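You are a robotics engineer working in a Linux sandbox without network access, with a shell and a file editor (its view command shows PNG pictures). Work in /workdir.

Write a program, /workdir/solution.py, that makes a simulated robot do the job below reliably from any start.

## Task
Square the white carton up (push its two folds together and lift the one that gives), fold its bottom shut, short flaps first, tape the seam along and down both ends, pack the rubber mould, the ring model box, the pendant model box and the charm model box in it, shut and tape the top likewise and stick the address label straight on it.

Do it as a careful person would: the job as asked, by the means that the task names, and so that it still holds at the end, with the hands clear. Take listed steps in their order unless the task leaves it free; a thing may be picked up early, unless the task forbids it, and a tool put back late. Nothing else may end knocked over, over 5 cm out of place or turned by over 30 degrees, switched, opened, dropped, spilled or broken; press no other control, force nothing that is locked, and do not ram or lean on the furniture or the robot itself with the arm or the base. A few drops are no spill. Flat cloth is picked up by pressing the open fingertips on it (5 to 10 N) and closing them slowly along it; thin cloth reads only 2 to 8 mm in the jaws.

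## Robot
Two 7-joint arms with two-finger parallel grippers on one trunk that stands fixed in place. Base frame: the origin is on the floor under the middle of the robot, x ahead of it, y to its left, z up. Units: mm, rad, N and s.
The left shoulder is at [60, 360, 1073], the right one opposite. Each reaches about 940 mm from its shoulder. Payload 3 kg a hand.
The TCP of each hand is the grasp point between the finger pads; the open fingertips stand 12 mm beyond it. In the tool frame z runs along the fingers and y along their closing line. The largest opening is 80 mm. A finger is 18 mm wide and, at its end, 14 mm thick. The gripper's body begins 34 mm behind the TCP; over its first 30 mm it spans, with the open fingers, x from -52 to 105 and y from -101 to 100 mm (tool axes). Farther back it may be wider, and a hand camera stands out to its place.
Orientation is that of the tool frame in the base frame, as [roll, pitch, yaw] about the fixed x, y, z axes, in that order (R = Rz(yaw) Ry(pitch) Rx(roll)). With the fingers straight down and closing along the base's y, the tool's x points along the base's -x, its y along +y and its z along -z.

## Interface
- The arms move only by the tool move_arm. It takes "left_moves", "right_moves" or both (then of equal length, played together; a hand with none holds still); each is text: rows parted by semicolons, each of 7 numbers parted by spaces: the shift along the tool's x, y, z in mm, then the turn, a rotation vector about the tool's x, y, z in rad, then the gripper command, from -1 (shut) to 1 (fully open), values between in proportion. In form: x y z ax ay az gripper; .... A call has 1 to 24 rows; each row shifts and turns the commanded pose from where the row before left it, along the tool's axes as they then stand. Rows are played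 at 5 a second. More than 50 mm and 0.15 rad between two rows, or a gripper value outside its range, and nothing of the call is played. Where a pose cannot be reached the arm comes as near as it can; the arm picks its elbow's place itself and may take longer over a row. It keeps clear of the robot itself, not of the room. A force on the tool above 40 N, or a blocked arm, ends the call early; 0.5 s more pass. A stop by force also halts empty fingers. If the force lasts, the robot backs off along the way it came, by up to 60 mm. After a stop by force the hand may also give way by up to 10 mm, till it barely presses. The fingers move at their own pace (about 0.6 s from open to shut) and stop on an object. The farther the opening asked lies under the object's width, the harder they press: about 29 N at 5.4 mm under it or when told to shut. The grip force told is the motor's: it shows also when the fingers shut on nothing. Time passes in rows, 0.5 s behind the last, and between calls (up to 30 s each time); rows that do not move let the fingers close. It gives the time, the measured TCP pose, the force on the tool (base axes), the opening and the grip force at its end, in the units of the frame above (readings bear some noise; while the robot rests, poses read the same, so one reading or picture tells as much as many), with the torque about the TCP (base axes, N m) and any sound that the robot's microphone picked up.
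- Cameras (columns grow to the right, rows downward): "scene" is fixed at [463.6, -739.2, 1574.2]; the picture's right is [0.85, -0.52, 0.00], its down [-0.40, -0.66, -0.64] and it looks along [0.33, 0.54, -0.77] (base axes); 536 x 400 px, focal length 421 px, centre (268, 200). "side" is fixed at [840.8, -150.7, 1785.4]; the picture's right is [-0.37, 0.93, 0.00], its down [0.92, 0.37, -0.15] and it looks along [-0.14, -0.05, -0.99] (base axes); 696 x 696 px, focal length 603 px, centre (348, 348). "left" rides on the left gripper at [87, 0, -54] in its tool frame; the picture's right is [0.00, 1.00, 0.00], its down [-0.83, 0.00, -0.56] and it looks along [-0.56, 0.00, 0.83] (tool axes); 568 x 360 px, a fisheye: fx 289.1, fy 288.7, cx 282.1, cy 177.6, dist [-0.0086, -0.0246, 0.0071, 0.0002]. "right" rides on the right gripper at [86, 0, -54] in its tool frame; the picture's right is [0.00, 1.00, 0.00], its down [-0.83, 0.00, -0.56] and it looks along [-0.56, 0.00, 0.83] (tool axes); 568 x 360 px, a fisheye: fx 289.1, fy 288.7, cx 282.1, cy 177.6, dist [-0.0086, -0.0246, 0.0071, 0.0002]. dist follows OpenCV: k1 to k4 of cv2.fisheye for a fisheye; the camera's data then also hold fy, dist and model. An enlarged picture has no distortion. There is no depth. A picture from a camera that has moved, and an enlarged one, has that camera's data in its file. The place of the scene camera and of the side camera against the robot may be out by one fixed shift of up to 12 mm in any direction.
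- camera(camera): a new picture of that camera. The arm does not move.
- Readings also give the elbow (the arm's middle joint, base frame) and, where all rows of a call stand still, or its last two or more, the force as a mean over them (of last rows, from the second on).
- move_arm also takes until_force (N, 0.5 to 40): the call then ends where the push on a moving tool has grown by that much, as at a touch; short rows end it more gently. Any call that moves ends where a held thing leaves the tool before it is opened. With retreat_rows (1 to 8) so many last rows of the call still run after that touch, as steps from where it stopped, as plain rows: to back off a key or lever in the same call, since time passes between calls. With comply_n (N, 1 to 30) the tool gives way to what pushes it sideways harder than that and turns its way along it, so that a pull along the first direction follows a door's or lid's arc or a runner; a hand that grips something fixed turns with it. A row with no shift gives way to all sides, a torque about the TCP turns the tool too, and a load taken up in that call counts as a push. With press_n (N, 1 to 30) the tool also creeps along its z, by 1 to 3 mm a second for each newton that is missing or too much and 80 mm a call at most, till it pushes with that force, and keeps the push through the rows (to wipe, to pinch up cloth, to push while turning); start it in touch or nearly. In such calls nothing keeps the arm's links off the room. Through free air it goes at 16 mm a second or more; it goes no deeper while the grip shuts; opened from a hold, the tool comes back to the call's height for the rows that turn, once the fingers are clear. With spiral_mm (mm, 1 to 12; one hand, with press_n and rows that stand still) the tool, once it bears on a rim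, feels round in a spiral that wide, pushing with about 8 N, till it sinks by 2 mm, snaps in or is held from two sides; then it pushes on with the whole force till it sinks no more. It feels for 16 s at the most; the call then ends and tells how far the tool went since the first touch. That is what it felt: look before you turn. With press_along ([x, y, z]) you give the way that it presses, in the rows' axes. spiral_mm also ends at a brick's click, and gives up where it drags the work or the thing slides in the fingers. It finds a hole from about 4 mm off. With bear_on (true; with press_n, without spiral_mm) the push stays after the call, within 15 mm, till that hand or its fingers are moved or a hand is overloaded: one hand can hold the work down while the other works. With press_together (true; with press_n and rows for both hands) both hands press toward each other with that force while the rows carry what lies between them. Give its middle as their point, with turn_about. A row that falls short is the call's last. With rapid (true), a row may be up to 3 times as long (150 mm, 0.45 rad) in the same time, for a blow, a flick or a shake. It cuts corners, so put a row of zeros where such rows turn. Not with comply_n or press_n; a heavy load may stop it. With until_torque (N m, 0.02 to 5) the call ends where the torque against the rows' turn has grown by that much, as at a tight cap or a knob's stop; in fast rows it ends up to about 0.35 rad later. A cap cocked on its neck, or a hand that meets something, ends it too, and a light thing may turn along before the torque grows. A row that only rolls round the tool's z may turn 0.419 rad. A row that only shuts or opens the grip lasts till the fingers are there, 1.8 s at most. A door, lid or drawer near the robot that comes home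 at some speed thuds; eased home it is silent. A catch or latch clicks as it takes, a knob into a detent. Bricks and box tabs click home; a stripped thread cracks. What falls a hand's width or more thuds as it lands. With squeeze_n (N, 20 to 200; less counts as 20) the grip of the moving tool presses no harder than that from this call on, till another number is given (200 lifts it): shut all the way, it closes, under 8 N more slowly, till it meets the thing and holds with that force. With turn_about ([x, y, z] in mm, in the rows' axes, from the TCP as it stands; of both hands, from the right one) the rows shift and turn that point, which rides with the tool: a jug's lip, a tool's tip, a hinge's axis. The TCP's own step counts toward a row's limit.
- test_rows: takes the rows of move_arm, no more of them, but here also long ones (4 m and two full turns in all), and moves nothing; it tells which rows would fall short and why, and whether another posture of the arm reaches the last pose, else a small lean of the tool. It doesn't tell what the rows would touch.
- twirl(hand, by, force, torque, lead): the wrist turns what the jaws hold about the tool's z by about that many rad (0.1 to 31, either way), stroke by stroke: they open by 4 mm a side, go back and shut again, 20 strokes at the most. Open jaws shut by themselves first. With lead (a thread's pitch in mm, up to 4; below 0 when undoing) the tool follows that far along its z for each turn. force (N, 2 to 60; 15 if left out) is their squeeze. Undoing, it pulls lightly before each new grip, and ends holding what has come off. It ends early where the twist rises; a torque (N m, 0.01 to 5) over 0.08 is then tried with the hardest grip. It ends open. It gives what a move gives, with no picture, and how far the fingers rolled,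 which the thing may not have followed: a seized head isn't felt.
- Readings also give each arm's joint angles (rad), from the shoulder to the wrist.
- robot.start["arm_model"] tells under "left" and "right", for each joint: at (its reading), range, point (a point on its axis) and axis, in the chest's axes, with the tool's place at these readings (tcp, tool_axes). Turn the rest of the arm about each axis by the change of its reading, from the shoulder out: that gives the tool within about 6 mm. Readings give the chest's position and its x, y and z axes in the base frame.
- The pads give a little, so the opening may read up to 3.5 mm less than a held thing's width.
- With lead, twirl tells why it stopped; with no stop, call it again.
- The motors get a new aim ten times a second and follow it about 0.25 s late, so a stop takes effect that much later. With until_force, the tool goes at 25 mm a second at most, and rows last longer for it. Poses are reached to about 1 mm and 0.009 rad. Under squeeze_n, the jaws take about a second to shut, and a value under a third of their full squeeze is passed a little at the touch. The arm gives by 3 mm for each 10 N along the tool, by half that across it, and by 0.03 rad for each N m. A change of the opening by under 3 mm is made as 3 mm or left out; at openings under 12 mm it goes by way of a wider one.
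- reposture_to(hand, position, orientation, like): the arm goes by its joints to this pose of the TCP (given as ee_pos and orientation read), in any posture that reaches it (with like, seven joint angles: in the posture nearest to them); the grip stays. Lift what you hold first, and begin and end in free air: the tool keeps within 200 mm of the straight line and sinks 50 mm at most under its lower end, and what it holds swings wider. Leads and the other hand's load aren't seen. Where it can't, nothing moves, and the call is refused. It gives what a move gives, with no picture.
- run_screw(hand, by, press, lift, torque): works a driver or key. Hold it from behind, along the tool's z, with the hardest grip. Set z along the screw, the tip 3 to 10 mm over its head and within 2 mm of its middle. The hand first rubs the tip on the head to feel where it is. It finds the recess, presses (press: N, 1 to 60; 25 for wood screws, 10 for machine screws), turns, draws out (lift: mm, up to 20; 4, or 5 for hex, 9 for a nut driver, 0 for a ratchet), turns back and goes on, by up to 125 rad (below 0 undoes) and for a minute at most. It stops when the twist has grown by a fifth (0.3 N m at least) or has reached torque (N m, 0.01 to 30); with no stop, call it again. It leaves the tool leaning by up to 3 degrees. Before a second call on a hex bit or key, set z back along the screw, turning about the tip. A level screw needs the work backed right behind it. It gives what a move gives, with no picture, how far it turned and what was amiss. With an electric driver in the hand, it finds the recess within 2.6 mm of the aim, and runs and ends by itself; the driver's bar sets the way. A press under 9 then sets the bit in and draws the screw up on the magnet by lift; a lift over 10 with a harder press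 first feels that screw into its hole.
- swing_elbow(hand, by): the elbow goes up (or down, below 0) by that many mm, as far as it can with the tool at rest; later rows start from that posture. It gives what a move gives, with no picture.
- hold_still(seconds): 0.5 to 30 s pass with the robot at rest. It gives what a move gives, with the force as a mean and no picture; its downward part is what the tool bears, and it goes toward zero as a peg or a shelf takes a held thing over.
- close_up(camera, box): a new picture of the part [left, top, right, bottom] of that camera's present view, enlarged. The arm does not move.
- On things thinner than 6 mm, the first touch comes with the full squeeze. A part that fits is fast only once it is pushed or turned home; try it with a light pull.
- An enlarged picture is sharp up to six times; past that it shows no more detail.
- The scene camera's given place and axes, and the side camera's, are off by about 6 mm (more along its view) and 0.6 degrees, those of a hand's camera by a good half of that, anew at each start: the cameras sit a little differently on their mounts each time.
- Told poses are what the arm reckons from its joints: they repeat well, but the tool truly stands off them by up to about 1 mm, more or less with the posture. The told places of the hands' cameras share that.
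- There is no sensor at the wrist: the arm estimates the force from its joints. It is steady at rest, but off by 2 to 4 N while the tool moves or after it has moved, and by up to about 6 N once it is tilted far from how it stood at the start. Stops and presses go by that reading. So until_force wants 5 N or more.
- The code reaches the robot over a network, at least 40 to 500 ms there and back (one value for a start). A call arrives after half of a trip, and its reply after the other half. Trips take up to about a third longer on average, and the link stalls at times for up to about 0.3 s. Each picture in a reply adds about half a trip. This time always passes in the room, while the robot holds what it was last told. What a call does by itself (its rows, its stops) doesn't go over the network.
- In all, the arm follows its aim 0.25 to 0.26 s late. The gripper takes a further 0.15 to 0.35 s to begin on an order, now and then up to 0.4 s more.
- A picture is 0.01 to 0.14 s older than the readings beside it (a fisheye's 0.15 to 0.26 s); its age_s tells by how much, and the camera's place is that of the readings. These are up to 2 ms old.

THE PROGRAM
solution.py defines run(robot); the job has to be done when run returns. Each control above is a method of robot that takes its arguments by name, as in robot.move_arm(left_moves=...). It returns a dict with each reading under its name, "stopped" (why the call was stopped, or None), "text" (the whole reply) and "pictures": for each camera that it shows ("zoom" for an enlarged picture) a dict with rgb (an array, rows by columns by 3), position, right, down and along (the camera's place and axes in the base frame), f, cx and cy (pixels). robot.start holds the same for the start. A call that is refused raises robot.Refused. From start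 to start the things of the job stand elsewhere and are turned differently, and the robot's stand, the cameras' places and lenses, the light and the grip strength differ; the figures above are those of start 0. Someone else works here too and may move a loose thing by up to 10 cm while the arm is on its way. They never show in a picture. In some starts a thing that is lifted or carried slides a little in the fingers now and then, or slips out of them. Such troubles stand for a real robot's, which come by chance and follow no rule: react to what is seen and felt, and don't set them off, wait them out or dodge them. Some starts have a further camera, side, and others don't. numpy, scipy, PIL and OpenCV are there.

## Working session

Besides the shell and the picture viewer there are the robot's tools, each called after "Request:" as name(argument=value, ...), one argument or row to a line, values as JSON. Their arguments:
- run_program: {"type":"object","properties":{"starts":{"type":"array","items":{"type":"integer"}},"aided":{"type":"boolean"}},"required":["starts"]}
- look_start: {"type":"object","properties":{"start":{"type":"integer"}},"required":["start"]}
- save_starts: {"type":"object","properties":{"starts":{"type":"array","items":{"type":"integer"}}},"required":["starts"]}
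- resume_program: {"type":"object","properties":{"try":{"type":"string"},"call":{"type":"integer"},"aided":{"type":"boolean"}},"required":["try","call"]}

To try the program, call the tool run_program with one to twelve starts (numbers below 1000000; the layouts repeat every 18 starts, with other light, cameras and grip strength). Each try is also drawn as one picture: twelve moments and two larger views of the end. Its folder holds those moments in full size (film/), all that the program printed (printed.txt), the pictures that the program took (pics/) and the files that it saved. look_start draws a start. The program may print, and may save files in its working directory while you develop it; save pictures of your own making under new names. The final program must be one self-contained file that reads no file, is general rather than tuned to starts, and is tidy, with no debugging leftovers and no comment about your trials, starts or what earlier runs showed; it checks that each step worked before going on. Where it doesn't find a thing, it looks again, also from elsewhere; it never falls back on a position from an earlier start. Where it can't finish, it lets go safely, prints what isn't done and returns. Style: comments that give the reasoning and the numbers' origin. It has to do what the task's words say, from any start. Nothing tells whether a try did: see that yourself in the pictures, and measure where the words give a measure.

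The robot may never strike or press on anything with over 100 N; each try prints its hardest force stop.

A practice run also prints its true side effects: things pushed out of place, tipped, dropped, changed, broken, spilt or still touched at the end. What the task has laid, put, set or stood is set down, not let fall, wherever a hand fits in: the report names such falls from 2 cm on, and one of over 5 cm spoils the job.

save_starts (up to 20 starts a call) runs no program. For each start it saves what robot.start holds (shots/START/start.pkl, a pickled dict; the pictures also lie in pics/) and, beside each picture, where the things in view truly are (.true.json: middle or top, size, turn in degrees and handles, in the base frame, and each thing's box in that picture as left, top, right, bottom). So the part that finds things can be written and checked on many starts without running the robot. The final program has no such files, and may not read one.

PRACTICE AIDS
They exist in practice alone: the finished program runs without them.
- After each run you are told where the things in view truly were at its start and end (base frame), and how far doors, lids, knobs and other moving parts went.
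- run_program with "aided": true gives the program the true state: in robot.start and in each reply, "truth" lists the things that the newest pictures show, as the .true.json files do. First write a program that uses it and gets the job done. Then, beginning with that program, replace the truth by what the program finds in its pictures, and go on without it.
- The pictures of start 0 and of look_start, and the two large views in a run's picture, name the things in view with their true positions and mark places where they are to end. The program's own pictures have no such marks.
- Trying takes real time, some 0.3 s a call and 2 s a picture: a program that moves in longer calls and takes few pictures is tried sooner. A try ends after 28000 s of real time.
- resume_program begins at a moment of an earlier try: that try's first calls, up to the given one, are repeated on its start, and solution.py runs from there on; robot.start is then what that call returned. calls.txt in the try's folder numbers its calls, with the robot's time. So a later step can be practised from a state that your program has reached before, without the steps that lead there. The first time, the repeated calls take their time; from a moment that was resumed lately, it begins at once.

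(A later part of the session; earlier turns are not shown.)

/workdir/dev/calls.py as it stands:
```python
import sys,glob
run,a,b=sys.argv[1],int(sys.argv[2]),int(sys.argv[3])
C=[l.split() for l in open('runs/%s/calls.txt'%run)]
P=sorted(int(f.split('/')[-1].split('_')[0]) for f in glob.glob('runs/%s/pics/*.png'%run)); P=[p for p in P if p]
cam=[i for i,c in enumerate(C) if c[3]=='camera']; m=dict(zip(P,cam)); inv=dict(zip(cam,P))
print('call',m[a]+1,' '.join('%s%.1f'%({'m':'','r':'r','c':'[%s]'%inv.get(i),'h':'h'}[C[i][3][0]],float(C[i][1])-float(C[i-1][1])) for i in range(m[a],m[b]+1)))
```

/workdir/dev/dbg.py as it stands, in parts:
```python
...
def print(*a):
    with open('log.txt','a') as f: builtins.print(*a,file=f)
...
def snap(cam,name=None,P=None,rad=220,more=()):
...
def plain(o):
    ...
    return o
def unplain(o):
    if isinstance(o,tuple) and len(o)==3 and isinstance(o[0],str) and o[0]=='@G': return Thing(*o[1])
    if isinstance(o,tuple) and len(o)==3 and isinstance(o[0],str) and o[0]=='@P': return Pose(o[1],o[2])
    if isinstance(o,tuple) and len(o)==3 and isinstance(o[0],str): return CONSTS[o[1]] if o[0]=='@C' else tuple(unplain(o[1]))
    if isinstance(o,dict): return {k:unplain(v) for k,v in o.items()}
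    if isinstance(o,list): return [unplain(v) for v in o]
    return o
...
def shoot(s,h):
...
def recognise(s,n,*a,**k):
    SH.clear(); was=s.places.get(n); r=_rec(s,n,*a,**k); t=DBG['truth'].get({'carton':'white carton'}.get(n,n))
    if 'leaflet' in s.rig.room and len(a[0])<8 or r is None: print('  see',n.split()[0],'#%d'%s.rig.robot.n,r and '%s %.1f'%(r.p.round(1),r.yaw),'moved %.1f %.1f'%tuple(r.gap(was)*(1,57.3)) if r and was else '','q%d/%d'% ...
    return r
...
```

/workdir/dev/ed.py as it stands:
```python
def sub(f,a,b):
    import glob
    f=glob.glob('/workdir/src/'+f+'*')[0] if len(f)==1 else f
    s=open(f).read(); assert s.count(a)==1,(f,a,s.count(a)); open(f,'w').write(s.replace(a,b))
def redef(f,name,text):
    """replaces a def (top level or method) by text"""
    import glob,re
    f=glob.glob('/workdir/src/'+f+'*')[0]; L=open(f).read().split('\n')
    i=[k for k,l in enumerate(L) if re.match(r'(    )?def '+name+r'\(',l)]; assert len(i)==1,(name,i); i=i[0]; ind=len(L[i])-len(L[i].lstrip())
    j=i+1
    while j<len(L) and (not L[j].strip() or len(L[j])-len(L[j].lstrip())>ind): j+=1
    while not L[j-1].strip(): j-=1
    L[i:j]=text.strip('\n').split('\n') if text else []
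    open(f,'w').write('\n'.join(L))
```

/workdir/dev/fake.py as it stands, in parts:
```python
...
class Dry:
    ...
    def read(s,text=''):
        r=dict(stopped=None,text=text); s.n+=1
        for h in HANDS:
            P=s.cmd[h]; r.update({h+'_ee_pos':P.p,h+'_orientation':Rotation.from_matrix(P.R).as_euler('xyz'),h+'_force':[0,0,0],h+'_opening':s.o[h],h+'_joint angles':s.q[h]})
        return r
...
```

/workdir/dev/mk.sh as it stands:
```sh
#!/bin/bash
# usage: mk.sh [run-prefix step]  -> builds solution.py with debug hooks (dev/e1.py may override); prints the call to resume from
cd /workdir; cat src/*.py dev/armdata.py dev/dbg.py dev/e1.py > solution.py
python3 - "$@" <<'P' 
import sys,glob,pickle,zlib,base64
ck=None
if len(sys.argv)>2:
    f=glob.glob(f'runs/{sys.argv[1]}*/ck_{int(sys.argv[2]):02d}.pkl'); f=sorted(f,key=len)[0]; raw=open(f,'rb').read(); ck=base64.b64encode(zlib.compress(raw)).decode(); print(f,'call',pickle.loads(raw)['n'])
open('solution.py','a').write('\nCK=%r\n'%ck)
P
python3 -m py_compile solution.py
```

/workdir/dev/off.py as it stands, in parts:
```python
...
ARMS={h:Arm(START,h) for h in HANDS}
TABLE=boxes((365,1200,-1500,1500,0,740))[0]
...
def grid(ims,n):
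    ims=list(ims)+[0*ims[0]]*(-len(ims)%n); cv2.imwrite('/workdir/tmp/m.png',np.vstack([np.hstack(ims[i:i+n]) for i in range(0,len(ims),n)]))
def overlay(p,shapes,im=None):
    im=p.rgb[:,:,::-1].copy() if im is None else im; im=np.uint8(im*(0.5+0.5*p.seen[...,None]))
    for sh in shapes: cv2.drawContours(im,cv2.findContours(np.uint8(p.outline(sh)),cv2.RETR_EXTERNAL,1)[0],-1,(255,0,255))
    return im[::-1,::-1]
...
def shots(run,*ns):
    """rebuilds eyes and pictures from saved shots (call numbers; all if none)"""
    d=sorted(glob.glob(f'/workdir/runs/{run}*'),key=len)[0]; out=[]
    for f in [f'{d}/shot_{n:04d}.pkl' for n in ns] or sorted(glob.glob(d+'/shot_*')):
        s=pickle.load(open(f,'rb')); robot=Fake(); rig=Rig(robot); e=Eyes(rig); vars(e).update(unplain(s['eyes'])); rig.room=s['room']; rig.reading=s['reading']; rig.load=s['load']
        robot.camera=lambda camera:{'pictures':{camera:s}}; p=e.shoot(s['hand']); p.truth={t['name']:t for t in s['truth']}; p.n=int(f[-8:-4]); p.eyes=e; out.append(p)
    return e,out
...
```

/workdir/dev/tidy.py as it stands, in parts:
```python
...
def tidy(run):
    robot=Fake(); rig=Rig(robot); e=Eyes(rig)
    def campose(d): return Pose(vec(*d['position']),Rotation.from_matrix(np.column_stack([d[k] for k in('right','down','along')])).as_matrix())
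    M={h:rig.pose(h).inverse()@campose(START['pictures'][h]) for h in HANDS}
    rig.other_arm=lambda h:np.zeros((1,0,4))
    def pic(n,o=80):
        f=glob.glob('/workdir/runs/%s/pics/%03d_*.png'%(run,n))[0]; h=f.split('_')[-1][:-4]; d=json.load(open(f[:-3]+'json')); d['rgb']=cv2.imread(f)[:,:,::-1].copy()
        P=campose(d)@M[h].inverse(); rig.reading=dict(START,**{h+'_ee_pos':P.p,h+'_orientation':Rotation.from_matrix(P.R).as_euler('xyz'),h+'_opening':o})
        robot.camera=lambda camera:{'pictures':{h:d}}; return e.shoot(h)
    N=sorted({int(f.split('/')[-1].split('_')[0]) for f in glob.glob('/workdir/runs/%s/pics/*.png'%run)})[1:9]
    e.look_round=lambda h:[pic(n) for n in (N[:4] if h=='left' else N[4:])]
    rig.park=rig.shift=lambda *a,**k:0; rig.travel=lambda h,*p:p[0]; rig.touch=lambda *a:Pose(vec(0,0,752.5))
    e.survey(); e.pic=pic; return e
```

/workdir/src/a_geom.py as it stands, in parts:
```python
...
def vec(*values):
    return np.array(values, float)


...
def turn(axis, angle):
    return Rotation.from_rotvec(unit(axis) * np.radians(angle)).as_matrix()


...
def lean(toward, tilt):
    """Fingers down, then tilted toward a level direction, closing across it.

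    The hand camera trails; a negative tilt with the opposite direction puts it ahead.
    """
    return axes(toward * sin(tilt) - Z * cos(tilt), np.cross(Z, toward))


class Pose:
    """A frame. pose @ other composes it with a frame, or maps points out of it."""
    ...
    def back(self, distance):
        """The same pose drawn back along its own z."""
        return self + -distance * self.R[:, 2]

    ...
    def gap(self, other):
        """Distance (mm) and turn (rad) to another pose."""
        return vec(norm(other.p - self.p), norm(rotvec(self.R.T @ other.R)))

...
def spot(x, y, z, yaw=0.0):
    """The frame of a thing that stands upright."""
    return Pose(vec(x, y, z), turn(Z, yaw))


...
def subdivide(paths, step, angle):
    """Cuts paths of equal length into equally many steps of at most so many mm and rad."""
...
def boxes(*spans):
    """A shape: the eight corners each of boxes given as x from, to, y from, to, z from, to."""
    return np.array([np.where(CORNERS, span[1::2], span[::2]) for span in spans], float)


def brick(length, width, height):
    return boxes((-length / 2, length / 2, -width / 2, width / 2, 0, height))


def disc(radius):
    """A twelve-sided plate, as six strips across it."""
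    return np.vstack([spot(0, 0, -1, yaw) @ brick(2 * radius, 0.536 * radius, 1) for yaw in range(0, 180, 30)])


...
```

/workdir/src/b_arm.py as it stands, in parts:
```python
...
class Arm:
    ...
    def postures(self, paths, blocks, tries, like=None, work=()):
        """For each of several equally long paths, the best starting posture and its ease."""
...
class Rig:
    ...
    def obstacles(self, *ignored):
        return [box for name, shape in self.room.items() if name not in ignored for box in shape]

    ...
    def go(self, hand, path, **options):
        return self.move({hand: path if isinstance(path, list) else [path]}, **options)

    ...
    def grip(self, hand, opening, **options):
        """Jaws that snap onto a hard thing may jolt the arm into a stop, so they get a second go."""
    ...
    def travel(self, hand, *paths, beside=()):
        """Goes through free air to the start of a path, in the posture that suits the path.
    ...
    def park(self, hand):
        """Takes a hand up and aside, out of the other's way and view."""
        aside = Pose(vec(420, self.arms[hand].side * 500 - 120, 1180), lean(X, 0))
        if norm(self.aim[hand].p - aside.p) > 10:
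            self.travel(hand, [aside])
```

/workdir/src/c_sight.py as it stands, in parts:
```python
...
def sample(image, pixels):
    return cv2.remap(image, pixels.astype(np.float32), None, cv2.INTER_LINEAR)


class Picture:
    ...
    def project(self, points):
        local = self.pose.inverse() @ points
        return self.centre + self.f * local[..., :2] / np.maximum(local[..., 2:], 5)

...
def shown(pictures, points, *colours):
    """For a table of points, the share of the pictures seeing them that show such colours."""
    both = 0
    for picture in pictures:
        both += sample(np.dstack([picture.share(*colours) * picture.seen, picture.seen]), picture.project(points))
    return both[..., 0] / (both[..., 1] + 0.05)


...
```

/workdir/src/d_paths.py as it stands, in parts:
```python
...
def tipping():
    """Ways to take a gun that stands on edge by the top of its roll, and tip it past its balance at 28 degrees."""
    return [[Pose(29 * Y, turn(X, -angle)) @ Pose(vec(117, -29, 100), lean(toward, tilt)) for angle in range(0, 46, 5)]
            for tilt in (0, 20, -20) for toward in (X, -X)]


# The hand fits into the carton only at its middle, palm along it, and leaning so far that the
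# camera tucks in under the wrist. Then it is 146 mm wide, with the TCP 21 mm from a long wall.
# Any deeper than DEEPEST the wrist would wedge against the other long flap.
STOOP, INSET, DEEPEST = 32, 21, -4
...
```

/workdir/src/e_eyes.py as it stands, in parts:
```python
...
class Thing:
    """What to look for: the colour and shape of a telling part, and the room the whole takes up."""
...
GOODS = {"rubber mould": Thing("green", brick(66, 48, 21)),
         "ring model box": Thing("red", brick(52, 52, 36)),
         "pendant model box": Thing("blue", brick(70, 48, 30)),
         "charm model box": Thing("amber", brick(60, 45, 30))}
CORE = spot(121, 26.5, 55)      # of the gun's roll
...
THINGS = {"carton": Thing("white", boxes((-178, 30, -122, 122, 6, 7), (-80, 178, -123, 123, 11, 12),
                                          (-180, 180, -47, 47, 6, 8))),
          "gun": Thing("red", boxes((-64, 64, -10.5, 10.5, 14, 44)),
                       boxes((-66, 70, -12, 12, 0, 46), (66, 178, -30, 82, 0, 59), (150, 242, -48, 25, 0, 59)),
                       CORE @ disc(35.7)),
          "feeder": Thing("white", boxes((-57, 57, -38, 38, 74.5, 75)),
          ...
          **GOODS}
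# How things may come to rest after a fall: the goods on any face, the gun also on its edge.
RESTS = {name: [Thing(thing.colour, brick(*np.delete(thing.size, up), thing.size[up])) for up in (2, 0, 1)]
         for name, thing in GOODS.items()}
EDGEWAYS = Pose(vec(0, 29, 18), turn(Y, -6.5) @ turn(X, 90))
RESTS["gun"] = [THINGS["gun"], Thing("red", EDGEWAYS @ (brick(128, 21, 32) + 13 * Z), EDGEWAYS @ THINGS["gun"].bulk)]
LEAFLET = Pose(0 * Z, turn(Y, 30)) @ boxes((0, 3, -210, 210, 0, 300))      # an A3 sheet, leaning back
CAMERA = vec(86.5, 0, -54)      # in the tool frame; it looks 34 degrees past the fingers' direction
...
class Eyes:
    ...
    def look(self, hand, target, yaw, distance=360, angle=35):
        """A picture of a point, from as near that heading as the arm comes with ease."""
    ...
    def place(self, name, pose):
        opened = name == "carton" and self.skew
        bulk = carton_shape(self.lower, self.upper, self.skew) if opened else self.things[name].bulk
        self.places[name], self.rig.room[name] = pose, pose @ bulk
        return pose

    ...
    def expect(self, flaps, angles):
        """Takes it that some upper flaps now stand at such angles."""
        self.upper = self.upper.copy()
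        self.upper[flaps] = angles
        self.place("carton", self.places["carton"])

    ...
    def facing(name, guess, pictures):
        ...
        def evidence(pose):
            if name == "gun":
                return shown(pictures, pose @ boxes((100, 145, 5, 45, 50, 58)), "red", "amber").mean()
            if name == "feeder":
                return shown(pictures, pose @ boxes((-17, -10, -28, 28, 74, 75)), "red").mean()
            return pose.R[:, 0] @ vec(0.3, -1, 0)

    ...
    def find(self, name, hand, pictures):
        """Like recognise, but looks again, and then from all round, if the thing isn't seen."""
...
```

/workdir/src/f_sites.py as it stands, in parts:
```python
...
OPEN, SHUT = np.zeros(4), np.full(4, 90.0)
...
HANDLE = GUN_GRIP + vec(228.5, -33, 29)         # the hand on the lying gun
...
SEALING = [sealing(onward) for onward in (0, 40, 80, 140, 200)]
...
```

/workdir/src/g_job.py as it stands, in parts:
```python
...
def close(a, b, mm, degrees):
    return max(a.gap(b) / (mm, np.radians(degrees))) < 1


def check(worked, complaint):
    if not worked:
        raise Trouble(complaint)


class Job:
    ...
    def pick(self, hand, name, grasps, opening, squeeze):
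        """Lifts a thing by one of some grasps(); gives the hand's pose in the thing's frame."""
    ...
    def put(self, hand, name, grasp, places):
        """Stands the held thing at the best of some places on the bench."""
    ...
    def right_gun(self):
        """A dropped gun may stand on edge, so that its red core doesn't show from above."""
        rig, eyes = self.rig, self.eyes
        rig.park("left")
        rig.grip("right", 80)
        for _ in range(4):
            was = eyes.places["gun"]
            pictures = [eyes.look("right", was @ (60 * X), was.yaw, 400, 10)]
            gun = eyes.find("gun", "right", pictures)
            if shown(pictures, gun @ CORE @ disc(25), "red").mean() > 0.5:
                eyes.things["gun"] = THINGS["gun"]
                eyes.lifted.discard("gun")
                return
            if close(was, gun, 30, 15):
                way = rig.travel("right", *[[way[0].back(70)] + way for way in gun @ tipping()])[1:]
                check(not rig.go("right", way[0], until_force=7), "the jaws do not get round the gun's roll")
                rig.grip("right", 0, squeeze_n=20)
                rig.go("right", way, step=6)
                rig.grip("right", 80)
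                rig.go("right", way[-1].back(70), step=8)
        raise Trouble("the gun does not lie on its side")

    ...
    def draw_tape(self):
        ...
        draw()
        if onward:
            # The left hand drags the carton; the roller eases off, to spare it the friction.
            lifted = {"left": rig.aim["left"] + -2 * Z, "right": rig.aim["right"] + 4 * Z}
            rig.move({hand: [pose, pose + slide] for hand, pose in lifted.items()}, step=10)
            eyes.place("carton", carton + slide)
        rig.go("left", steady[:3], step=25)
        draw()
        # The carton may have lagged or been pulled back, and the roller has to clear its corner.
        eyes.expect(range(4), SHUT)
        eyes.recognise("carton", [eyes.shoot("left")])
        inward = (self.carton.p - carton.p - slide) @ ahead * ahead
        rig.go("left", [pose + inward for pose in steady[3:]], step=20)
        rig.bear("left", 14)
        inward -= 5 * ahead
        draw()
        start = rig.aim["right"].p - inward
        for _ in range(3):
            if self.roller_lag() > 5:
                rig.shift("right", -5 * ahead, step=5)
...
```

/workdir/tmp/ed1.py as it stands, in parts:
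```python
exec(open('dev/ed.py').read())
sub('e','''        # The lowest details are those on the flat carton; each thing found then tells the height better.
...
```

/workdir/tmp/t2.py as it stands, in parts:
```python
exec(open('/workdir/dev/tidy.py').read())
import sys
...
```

```bash
cd /workdir && python3 - <<'E'
exec(open('dev/ed.py').read())
sub('g','''        # The carton may have lagged or been pulled back, and the roller has to clear its corner.
        eyes.expect(range(4), SHUT)
        eyes.recognise("carton", [eyes.shoot("left")])
''','''        # The carton may have lagged or been pulled back by some mm, and the roller has to clear its
        # corner. A greater jump only means that, from so near and low, one edge has passed for another.
        eyes.expect(range(4), SHUT)
        eyes.recognise("carton", [eyes.shoot("left")])
        if not close(self.carton, carton + slide, 10, 4):
            eyes.skew = 90
            eyes.place("carton", carton + slide)
''')
sub('d','''

# The hand fits into the carton only at its middle''','''

def overturning():
    """Ways to turn back a gun that lies upside down.

    It swivels in a light grip on the end of its handle, 292 mm from its nose. So the hand raises it
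    till it hangs, turns half round, leans to swing the nose out, and lays it down nose first.
    """
    def at(toward, pitch, swing=0, yaw=0, lift=0):
        return Pose(vec(242, 0, lift) + turn(Y, pitch) @ vec(-292, 0, 29),
                    turn(Z, yaw) @ turn(Y, swing) @ lean(toward, 0))

    return [[at(toward, pitch) for pitch in range(0, 81, 10)]
            + [at(toward, 80, 20, yaw, 30) for yaw in np.linspace(0, half, 5)] + [at(toward, 80, 45, half, 30)]
            + [at(toward, pitch, min(pitch, 45), half) for pitch in range(80, -1, -10)]
            for toward in (-X, X) for half in (180, -180)]


# The hand fits into the carton only at its middle''')
sub('e','''the goods on any face, the gun also on its edge.''','''the goods on any face, the gun on its edge or upside down.''')
sub('e','''RESTS["gun"] = [THINGS["gun"], Thing("red", EDGEWAYS @ (brick(128, 21, 32) + 13 * Z), EDGEWAYS @ THINGS["gun"].bulk)]
''','''RESTS["gun"] = [THINGS["gun"], Thing("red", EDGEWAYS @ (brick(128, 21, 32) + 13 * Z), EDGEWAYS @ THINGS["gun"].bulk),
                Thing("red", THINGS["gun"].shape, Pose(58 * Z, turn(X, 180)) @ THINGS["gun"].bulk)]
UNDERSIDE = boxes((105, 137, -70, -45, 50, 58))     # where the roll shows beside the plate of a gun upside down
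''')
sub('e','''                return shown(pictures, pose @ boxes((100, 145, 5, 45, 50, 58)), "red", "amber").mean()
''','''                roll = np.vstack([boxes((100, 145, 5, 45, 50, 58)), UNDERSIDE])
                return shown(pictures, pose @ roll, "red", "amber").mean()
''')
sub('g','''"""A dropped gun may stand on edge, so that its red core doesn't show from above."""''','''"""A dropped gun may stand on edge or lie upside down, so that its red core doesn't show from above."""''')
sub('g','''                way = rig.travel("right", *[[way[0].back(70)] + way for way in gun @ tipping()])[1:]
                check(not rig.go("right", way[0], until_force=7), "the jaws do not get round the gun's roll")
''','''                ways = overturning() if shown(pictures, gun @ UNDERSIDE, "red", "amber").mean() > 0.6 else tipping()
                way = rig.travel("right", *[[way[0].back(70)] + way for way in gun @ ways])[1:]
                check(not rig.go("right", way[0], until_force=7), "the jaws do not get round the gun")
''')
E
cat > tmp/t3.py <<'E'
exec(open('/workdir/dev/tidy.py').read())
_fit9=fit; S9=[]
def fit(*a):
    r=_fit9(*a); S9.append(int(100*r[1])); return r
ims=[]
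def test(e,p,tag):
    S9.clear(); r=e.recognise('gun',[p])
    print(tag,r and (r.p.round(),round(r.yaw),[i for i,t in enumerate(RESTS['gun']) if t is e.things['gun']],'core %.2f under %.2f'%(shown([p],r@CORE@disc(25),'red').mean(),shown([p],r@UNDERSIDE,'red','amber').mean())),S9)
    ims.append(overlay(p,[e.rig.room['gun'],e.places['gun']@e.things['gun'].shape]) if r else overlay(p,[]))
e=tidy('108_start103'); e.lifted={'gun'}; e.lower=SHUT; e.skew=91; e.upper=vec(87,45,87,45); e.place('carton',spot(519,-92,789.5,-5)); print(e.recognise('carton',[e.pic(862,40)]).p)
for n in GOODS: del e.rig.room[n]
del e.rig.room['gun']
exec(open('/workdir/dev/dbg.py').read().split('CONSTS=')[1].split('def unplain')[0].join(['CONSTS=','']))
SK={'robot','arms','reading','rig','eyes','planner','steps','pic','look_round'}
pickle.dump(dict(i=11,n=0,state=dict(job=plain(dict(strips=1,used=list(GOODS),work=SEALING[0])),rig=plain(dict(room=e.rig.room)),eyes=plain({k:v for k,v in vars(e).items() if k not in SK}))),open('/workdir/runs/108_start103/ck_11.pkl','wb'))
for n,o in ((866,40),(880,80),(883,80),(887,80)): test(e,e.pic(n,o),n)
g=e.places['gun']; print('ease',ARMS['right'].postures(subdivide([[w[0].back(70)]+w for w in g@overturning()],25,.08),e.rig.obstacles(),24)[1])
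for run,n in (('106_start58',800),('106_start60',772),('106_start48',943),('106_start51',913),('106_start55',961)):
    p=shots(run,n)[0]; p.eyes.things['gun']=THINGS['gun']; test(p.eyes,p,run)
grid([cv2.resize(i,None,fx=.6,fy=.6) for i in ims],3)
E
OMP_NUM_THREADS=1 python3 tmp/t3.py; python3 dev/calls.py 108_start103 862 866
```

```text
[517.42 -90.47 789.5 ]
866 (array([ 563., -616.,  740.]), 11, [2], 'core 0.00 under 0.95') [10, 61, 61, 61, 33, 40, 41, 43, 0, 62, 62, 62, 9]
880 None [30, 17, 20, 17, 22, 33, 33, 31, 5, 38, 38, 33, 0]
883 None [51, 46, 26, 46, 22, 43, 39, 17, 17, 51, 43, 51, 26]
887 None [43, 20, 12, 24, 13, 30, 30, 0, 34, 34, 43, 13, 43]
ease [-1. -1. -1. -1.]
call 802 [862]0.3 r1.8 r1.6 0.9 [866]0.2Traceback (most recent call last):
  File "/workdir/tmp/t3.py", line 19, in <module>
    p=shots(run,n)[0]; p.eyes.things['gun']=THINGS['gun']; test(p.eyes,p,run)
                       ^^^^^^
AttributeError: 'Eyes' object has no attribute 'eyes'
```

```bash
cd /workdir && sed -n '/^def shots/,$p' dev/off.py | tail -22 | cut -c1-200; cat > tmp/t4.py <<'E'
exec(open('/workdir/dev/tidy.py').read())
e=tidy('108_start103'); g=spot(563,-616,740,11); ims=[]
for n in (880,887):
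  p=e.pic(n)
  for z in (44,58):
    P=np.insert(np.dstack(np.mgrid[-100:260:.5,-100:70:.5]),2,z,axis=2); im=sample(p.rgb,p.project(g@P))[:,:,::-1].copy()
    for x in range(-100,260,50): cv2.line(im,(0,2*(x+100)),(400,2*(x+100)),(0,255,0)); cv2.putText(im,str(x),(0,2*(x+100)+14),0,.5,(0,255,0))
    cv2.line(im,(200,0),(200,900),(0,255,0)); ims.append(im)
grid(ims,4)
A=ARMS['right']
for w in g@overturning():
    w=[w[0].back(70)]+w
    print([round(float(A.postures(subdivide([w[:k]],25,.08),[TABLE],48)[1][0]),2) for k in (2,10,11,13,15,16,25)], A.postures([[p] for p in w],[TABLE],24)[1].round(1))
E
OMP_NUM_THREADS=1 python3 tmp/t4.py
```

```text
        robot.camera=lambda camera:{'pictures':{camera:s}}; p=e.shoot(s['hand']); p.truth={t['name']:t for t in s['truth']}; p.n=int(f[-8:-4]); p.eyes=e; out.append(p)
    return e,out
def half(im,k=.6): return cv2.resize(im,None,fx=k,fy=k,interpolation=cv2.INTER_AREA)
def marks(p,shape,colour=None,im=None,k=1,crop=True):
    im=np.uint8(255*(p.rgb[:,:,::-1]/255.)**.7*(0.5+0.5*p.seen[...,None])); u,n,st=p.edges(shape,colour,2); q=p.project(rim(shape)[0][u])
    im=cv2.resize(im,None,fx=2,fy=2)
    for a,ok in zip(q,st.max(1)>.35): cv2.circle(im,tuple(np.int32(2*a+1)),1,(0,255,0) if ok else (0,0,255),-1)
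    if len(q):
        c=(q.min(0)+q.max(0)); r=np.ptp(q,axis=0).max()+40; im=cv2.getRectSubPix(im,(int(2*r),int(2*r)),tuple(map(float,c)))
    return cv2.resize(im[::-1,::-1],(int(400*k),)*2,interpolation=cv2.INTER_AREA)
def truestate(T,near):
    """true centre, yaw, skew, flap angles by name"""
    W={n.split()[2]:t for n,t in T.items() if n.endswith(' wall')}
    if 'white carton' in T: W['front']=T['white carton']
    c=[(vec(*W[a]['centre'])+W[b]['centre'])/2 for a,b in (('left','right'),('front','back')) if a in W and b in W]
    return (np.mean(c,0).round(1) if c else None),T.get('white carton',{}).get('yaw'),[t['now'] for n,t in W.items() if n in('left','right')][:1],{''.join(w[0] for w in n.replace('back','K').split()[2
_fit=fit; SH=[]
def fit(*a):
    r=_fit(*a); SH.append(int(100*r[1])); return r
def resurvey(run,first=0):
    d=sorted(glob.glob(f'/workdir/runs/{run}*'),key=len)[0]; D=[pickle.load(open(f,'rb')) for f in sorted(glob.glob(d+'/shot_*'))[first:first+8]]
    f='/tmp/sv_%s.pkl'%run; pickle.dump(D,open(f,'wb')); return replay(f)
[0.52, 0.34, -1.0, -1.0, -1.0, -1.0, -1.0] [ 0.6  0.6  0.6  0.6  0.5  0.5  0.6  0.5  0.5  0.3 -1.   0.1  0.6  0.8  0.8  0.8  0.8  0.7  0.7  0.7  0.6  0.7  0.7  0.8  0.8]
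[0.52, 0.34, -1.0, -1.0, -1.0, -1.0, -1.0] [ 0.6  0.6  0.6  0.6  0.5  0.5  0.6  0.5  0.5  0.3 -1.  -1.  -1.   0.5  0.8  0.8  0.8  0.7  0.7  0.7  0.6  0.7  0.7  0.8  0.8]
[0.81, 0.4, -1.0, -1.0, -1.0, -1.0, -1.0] [ 0.8  0.8  0.8  0.8  0.9  1.   0.9  0.8  0.7  0.4 -1.   0.1  0.6  0.8  0.5  0.5  0.6  0.6  0.6  0.7  0.7  0.7  0.6  0.6  0.6]
[0.81, 0.4, -1.0, -1.0, -1.0, -1.0, -1.0] [ 0.8  0.8  0.8  0.8  0.9  1.   0.9  0.8  0.7  0.4 -1.  -1.  -1.   0.5  0.5  0.5  0.6  0.6  0.6  0.7  0.7  0.7  0.6  0.6  0.6]
```

View /workdir/tmp/m.png

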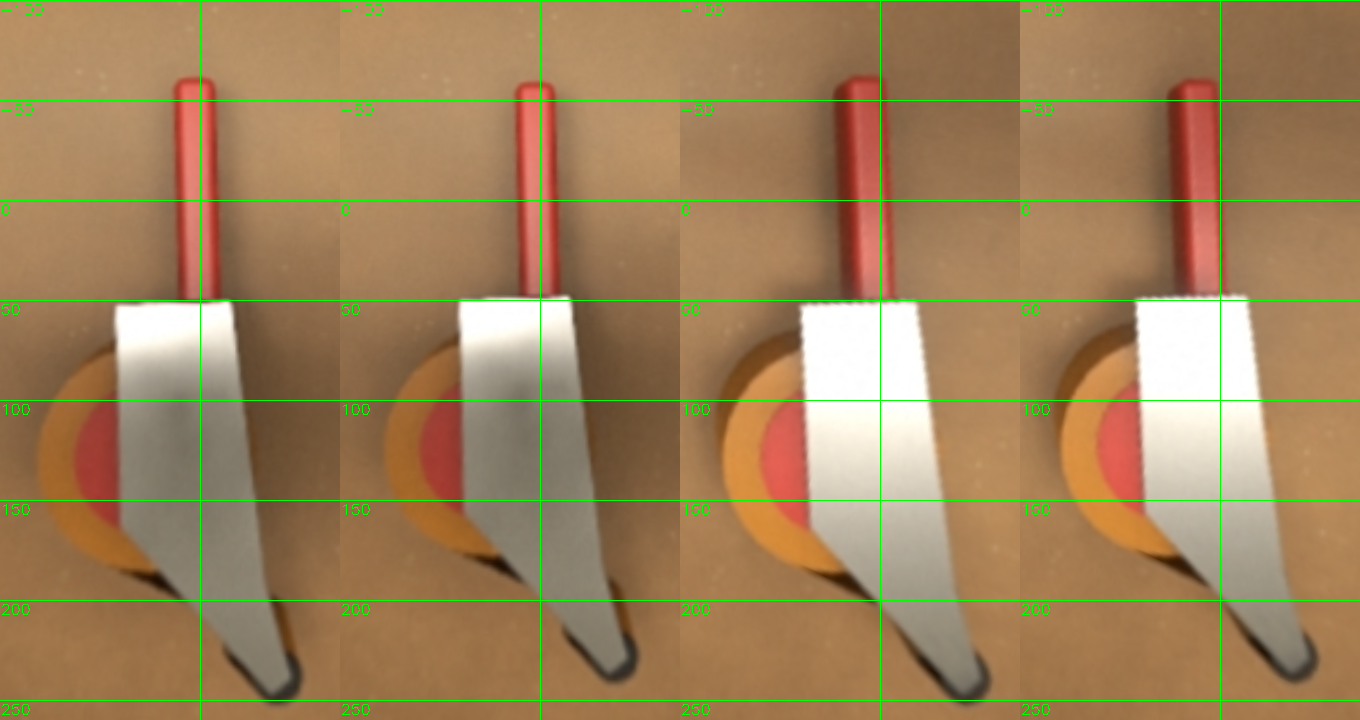

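```bash
cd /workdir && python3 - <<'E'
exec(open('dev/ed.py').read())
redef('d','overturning','''def overturning():
    """Ways to turn back a gun that lies upside down.

    It swivels in a light grip on the end of its handle, 292 mm from its nose. So the hand raises it
    till it hangs, turns half round, leans to swing the nose out, and lays it down nose first.
    """
    def ways(toward, half):
        yield Pose(vec(-50, 0, 29), lean(toward, 0))
        for yaw in (0, half / 2, half):
            yield Pose(vec(80, 0, 350), lean(turn(Z, yaw) @ toward, 0))
        for pitch in range(90, -1, -10):
            end = vec(242, 0, 30 * (pitch > 80)) + turn(Y, pitch) @ vec(-292, 0, 29)
            yield Pose(end, turn(Y, -min(pitch, 45)) @ lean(-toward, 0))

    return [list(ways(toward, half)) for toward in (-X, X) for half in (180, -180)]
''')
sub('e','''                Thing("red", THINGS["gun"].shape, Pose''','''                Thing("red", boxes((-64, 46, -10.5, 10.5, 14, 44)), Pose''')
E
sed -i 's/p=shots(run,n)\[0\]/p=shots(run,n)[1][0]/' tmp/t3.py; OMP_NUM_THREADS=1 python3 tmp/t3.py
```

```text
[517.42 -90.47 789.5 ]
866 (array([ 561., -616.,  740.]), 10, [0], 'core 0.00 under 0.95') [10, 61, 61, 61, 33, 40, 41, 43, 0, 56, 56, 58, 6]
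880 (array([ 568., -616.,  740.]), 13, [2], 'core 0.00 under 0.93') [32, 17, 20, 17, 22, 33, 33, 31, 5, 75, 0, 75, 75]
883 (array([ 565., -617.,  740.]), 12, [2], 'core 0.00 under 0.95') [81]
887 (array([ 566., -619.,  740.]), 13, [2], 'core 0.00 under 0.88') [78, 20, 12, 24, 13, 30, 30, 0, 34, 78, 78, 8, 4]
ease [0.19 0.43 0.41 0.1 ]
106_start58 (array([ 516., -607.,  740.]), 2, [1], 'core 0.00 under 0.00') [43, 71, 75, 71, 49, 78, 78, 78, 12, 37, 46, 26, 45]
106_start60 (array([ 501., -400.,  740.]), -1, [0], 'core 0.95 under 0.24') [0, 93]
106_start48 (array([ 744., -112.,  740.]), -65, [1], 'core 0.00 under 0.00') [55, 55, 75, 57, 32, 80, 80, 80, 0, 36, 18, 0, 36]
106_start51 (array([ 692., -310.,  740.]), 35, [1], 'core 0.00 under 0.78') [0, 68, 44, 40, 42, 76, 10, 76, 76, 76, 6, 76, 0]
106_start55 (array([ 595., -291.,  740.]), -58, [0], 'core 0.00 under 0.00') [0, 75, 79, 88]
```

View /workdir/tmp/m.png

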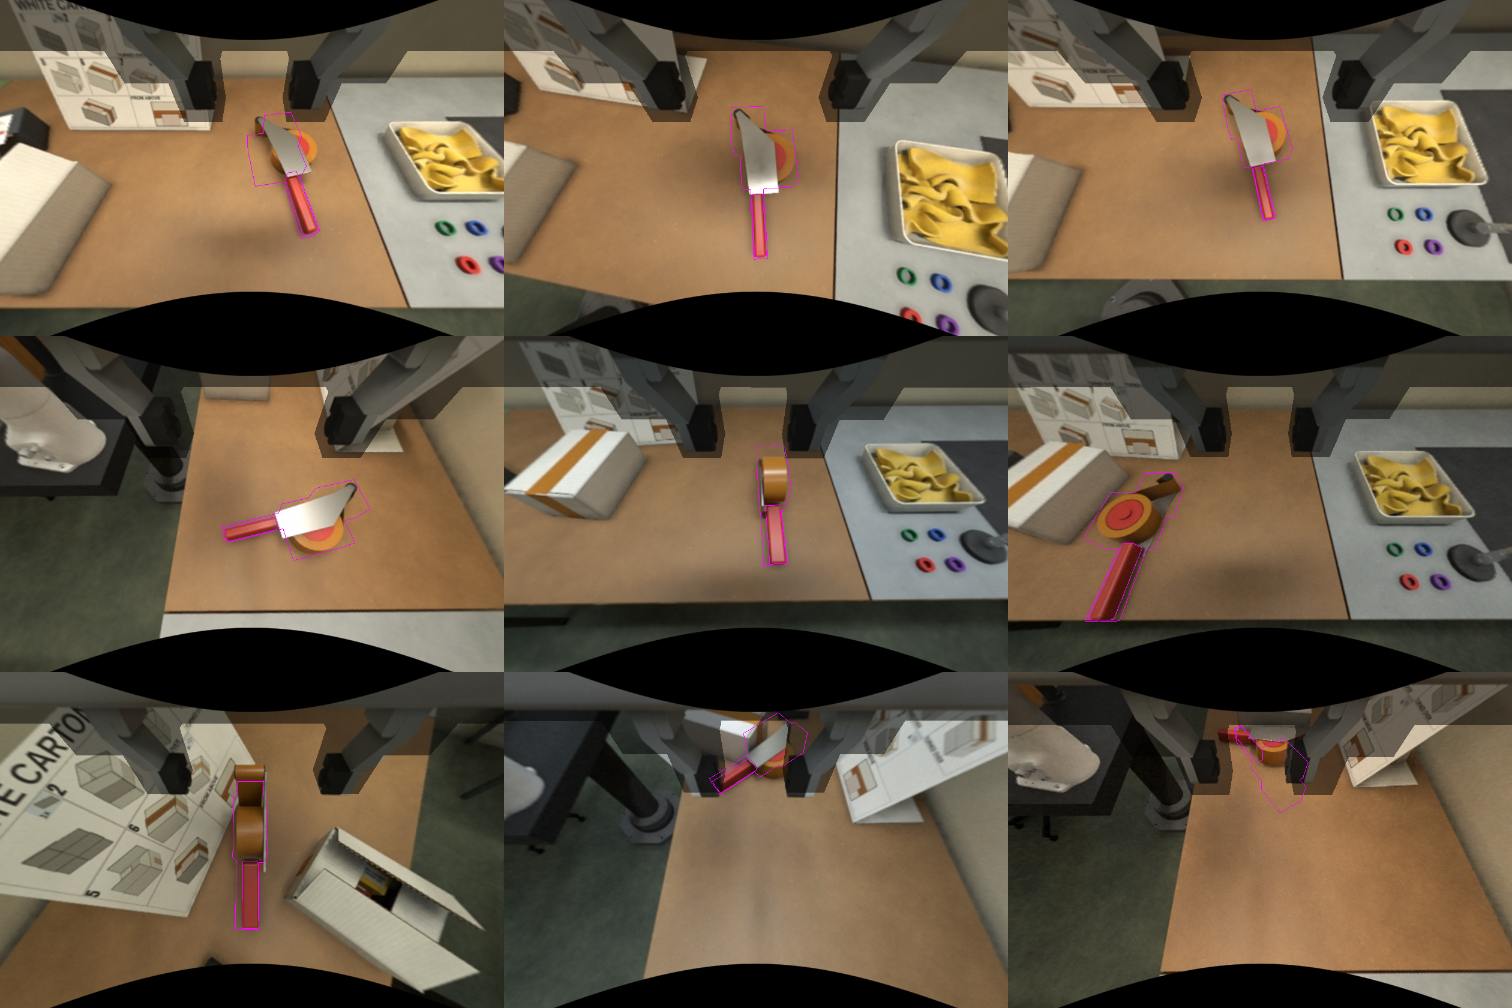

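```bash
cd /workdir && cat > dev/e1.py <<'E'
OOPS=3; UNTIL=1
def after(job):
    rig,eyes=job.rig,job.eyes; gun=eyes.places['gun']
    rig.park('left'); rig.grip('right',80)
    gun=eyes.find('gun','right',[eyes.look('right',gun@(60*X),gun.yaw,400,10)])
    way=rig.travel('right',*[[w[0].back(70)]+w for w in gun@overturning()])[1:]
    rig.go('right',way[0],until_force=7); rig.grip('right',0,squeeze_n=20)
    for k,part in enumerate((way[:2],way[2:5],way[5:9],way[9:])):
        rig.go('right',part,step=6); snap('scene','k%d'%k,gun@vec(100,0,150),300)
    rig.grip('right',80); rig.go('right',way[-1].back(70),step=8)
    eyes.lifted.add('gun'); job.right_gun(); print('RIGHTED',eyes.places['gun'].gap(gun)*(1,57.3))
    job.pick('right','gun',lambda:[HANDLE],60,200); job.put('right','gun',HANDLE,[gun])
E
dev/mk.sh
```

```text
(no output)
```

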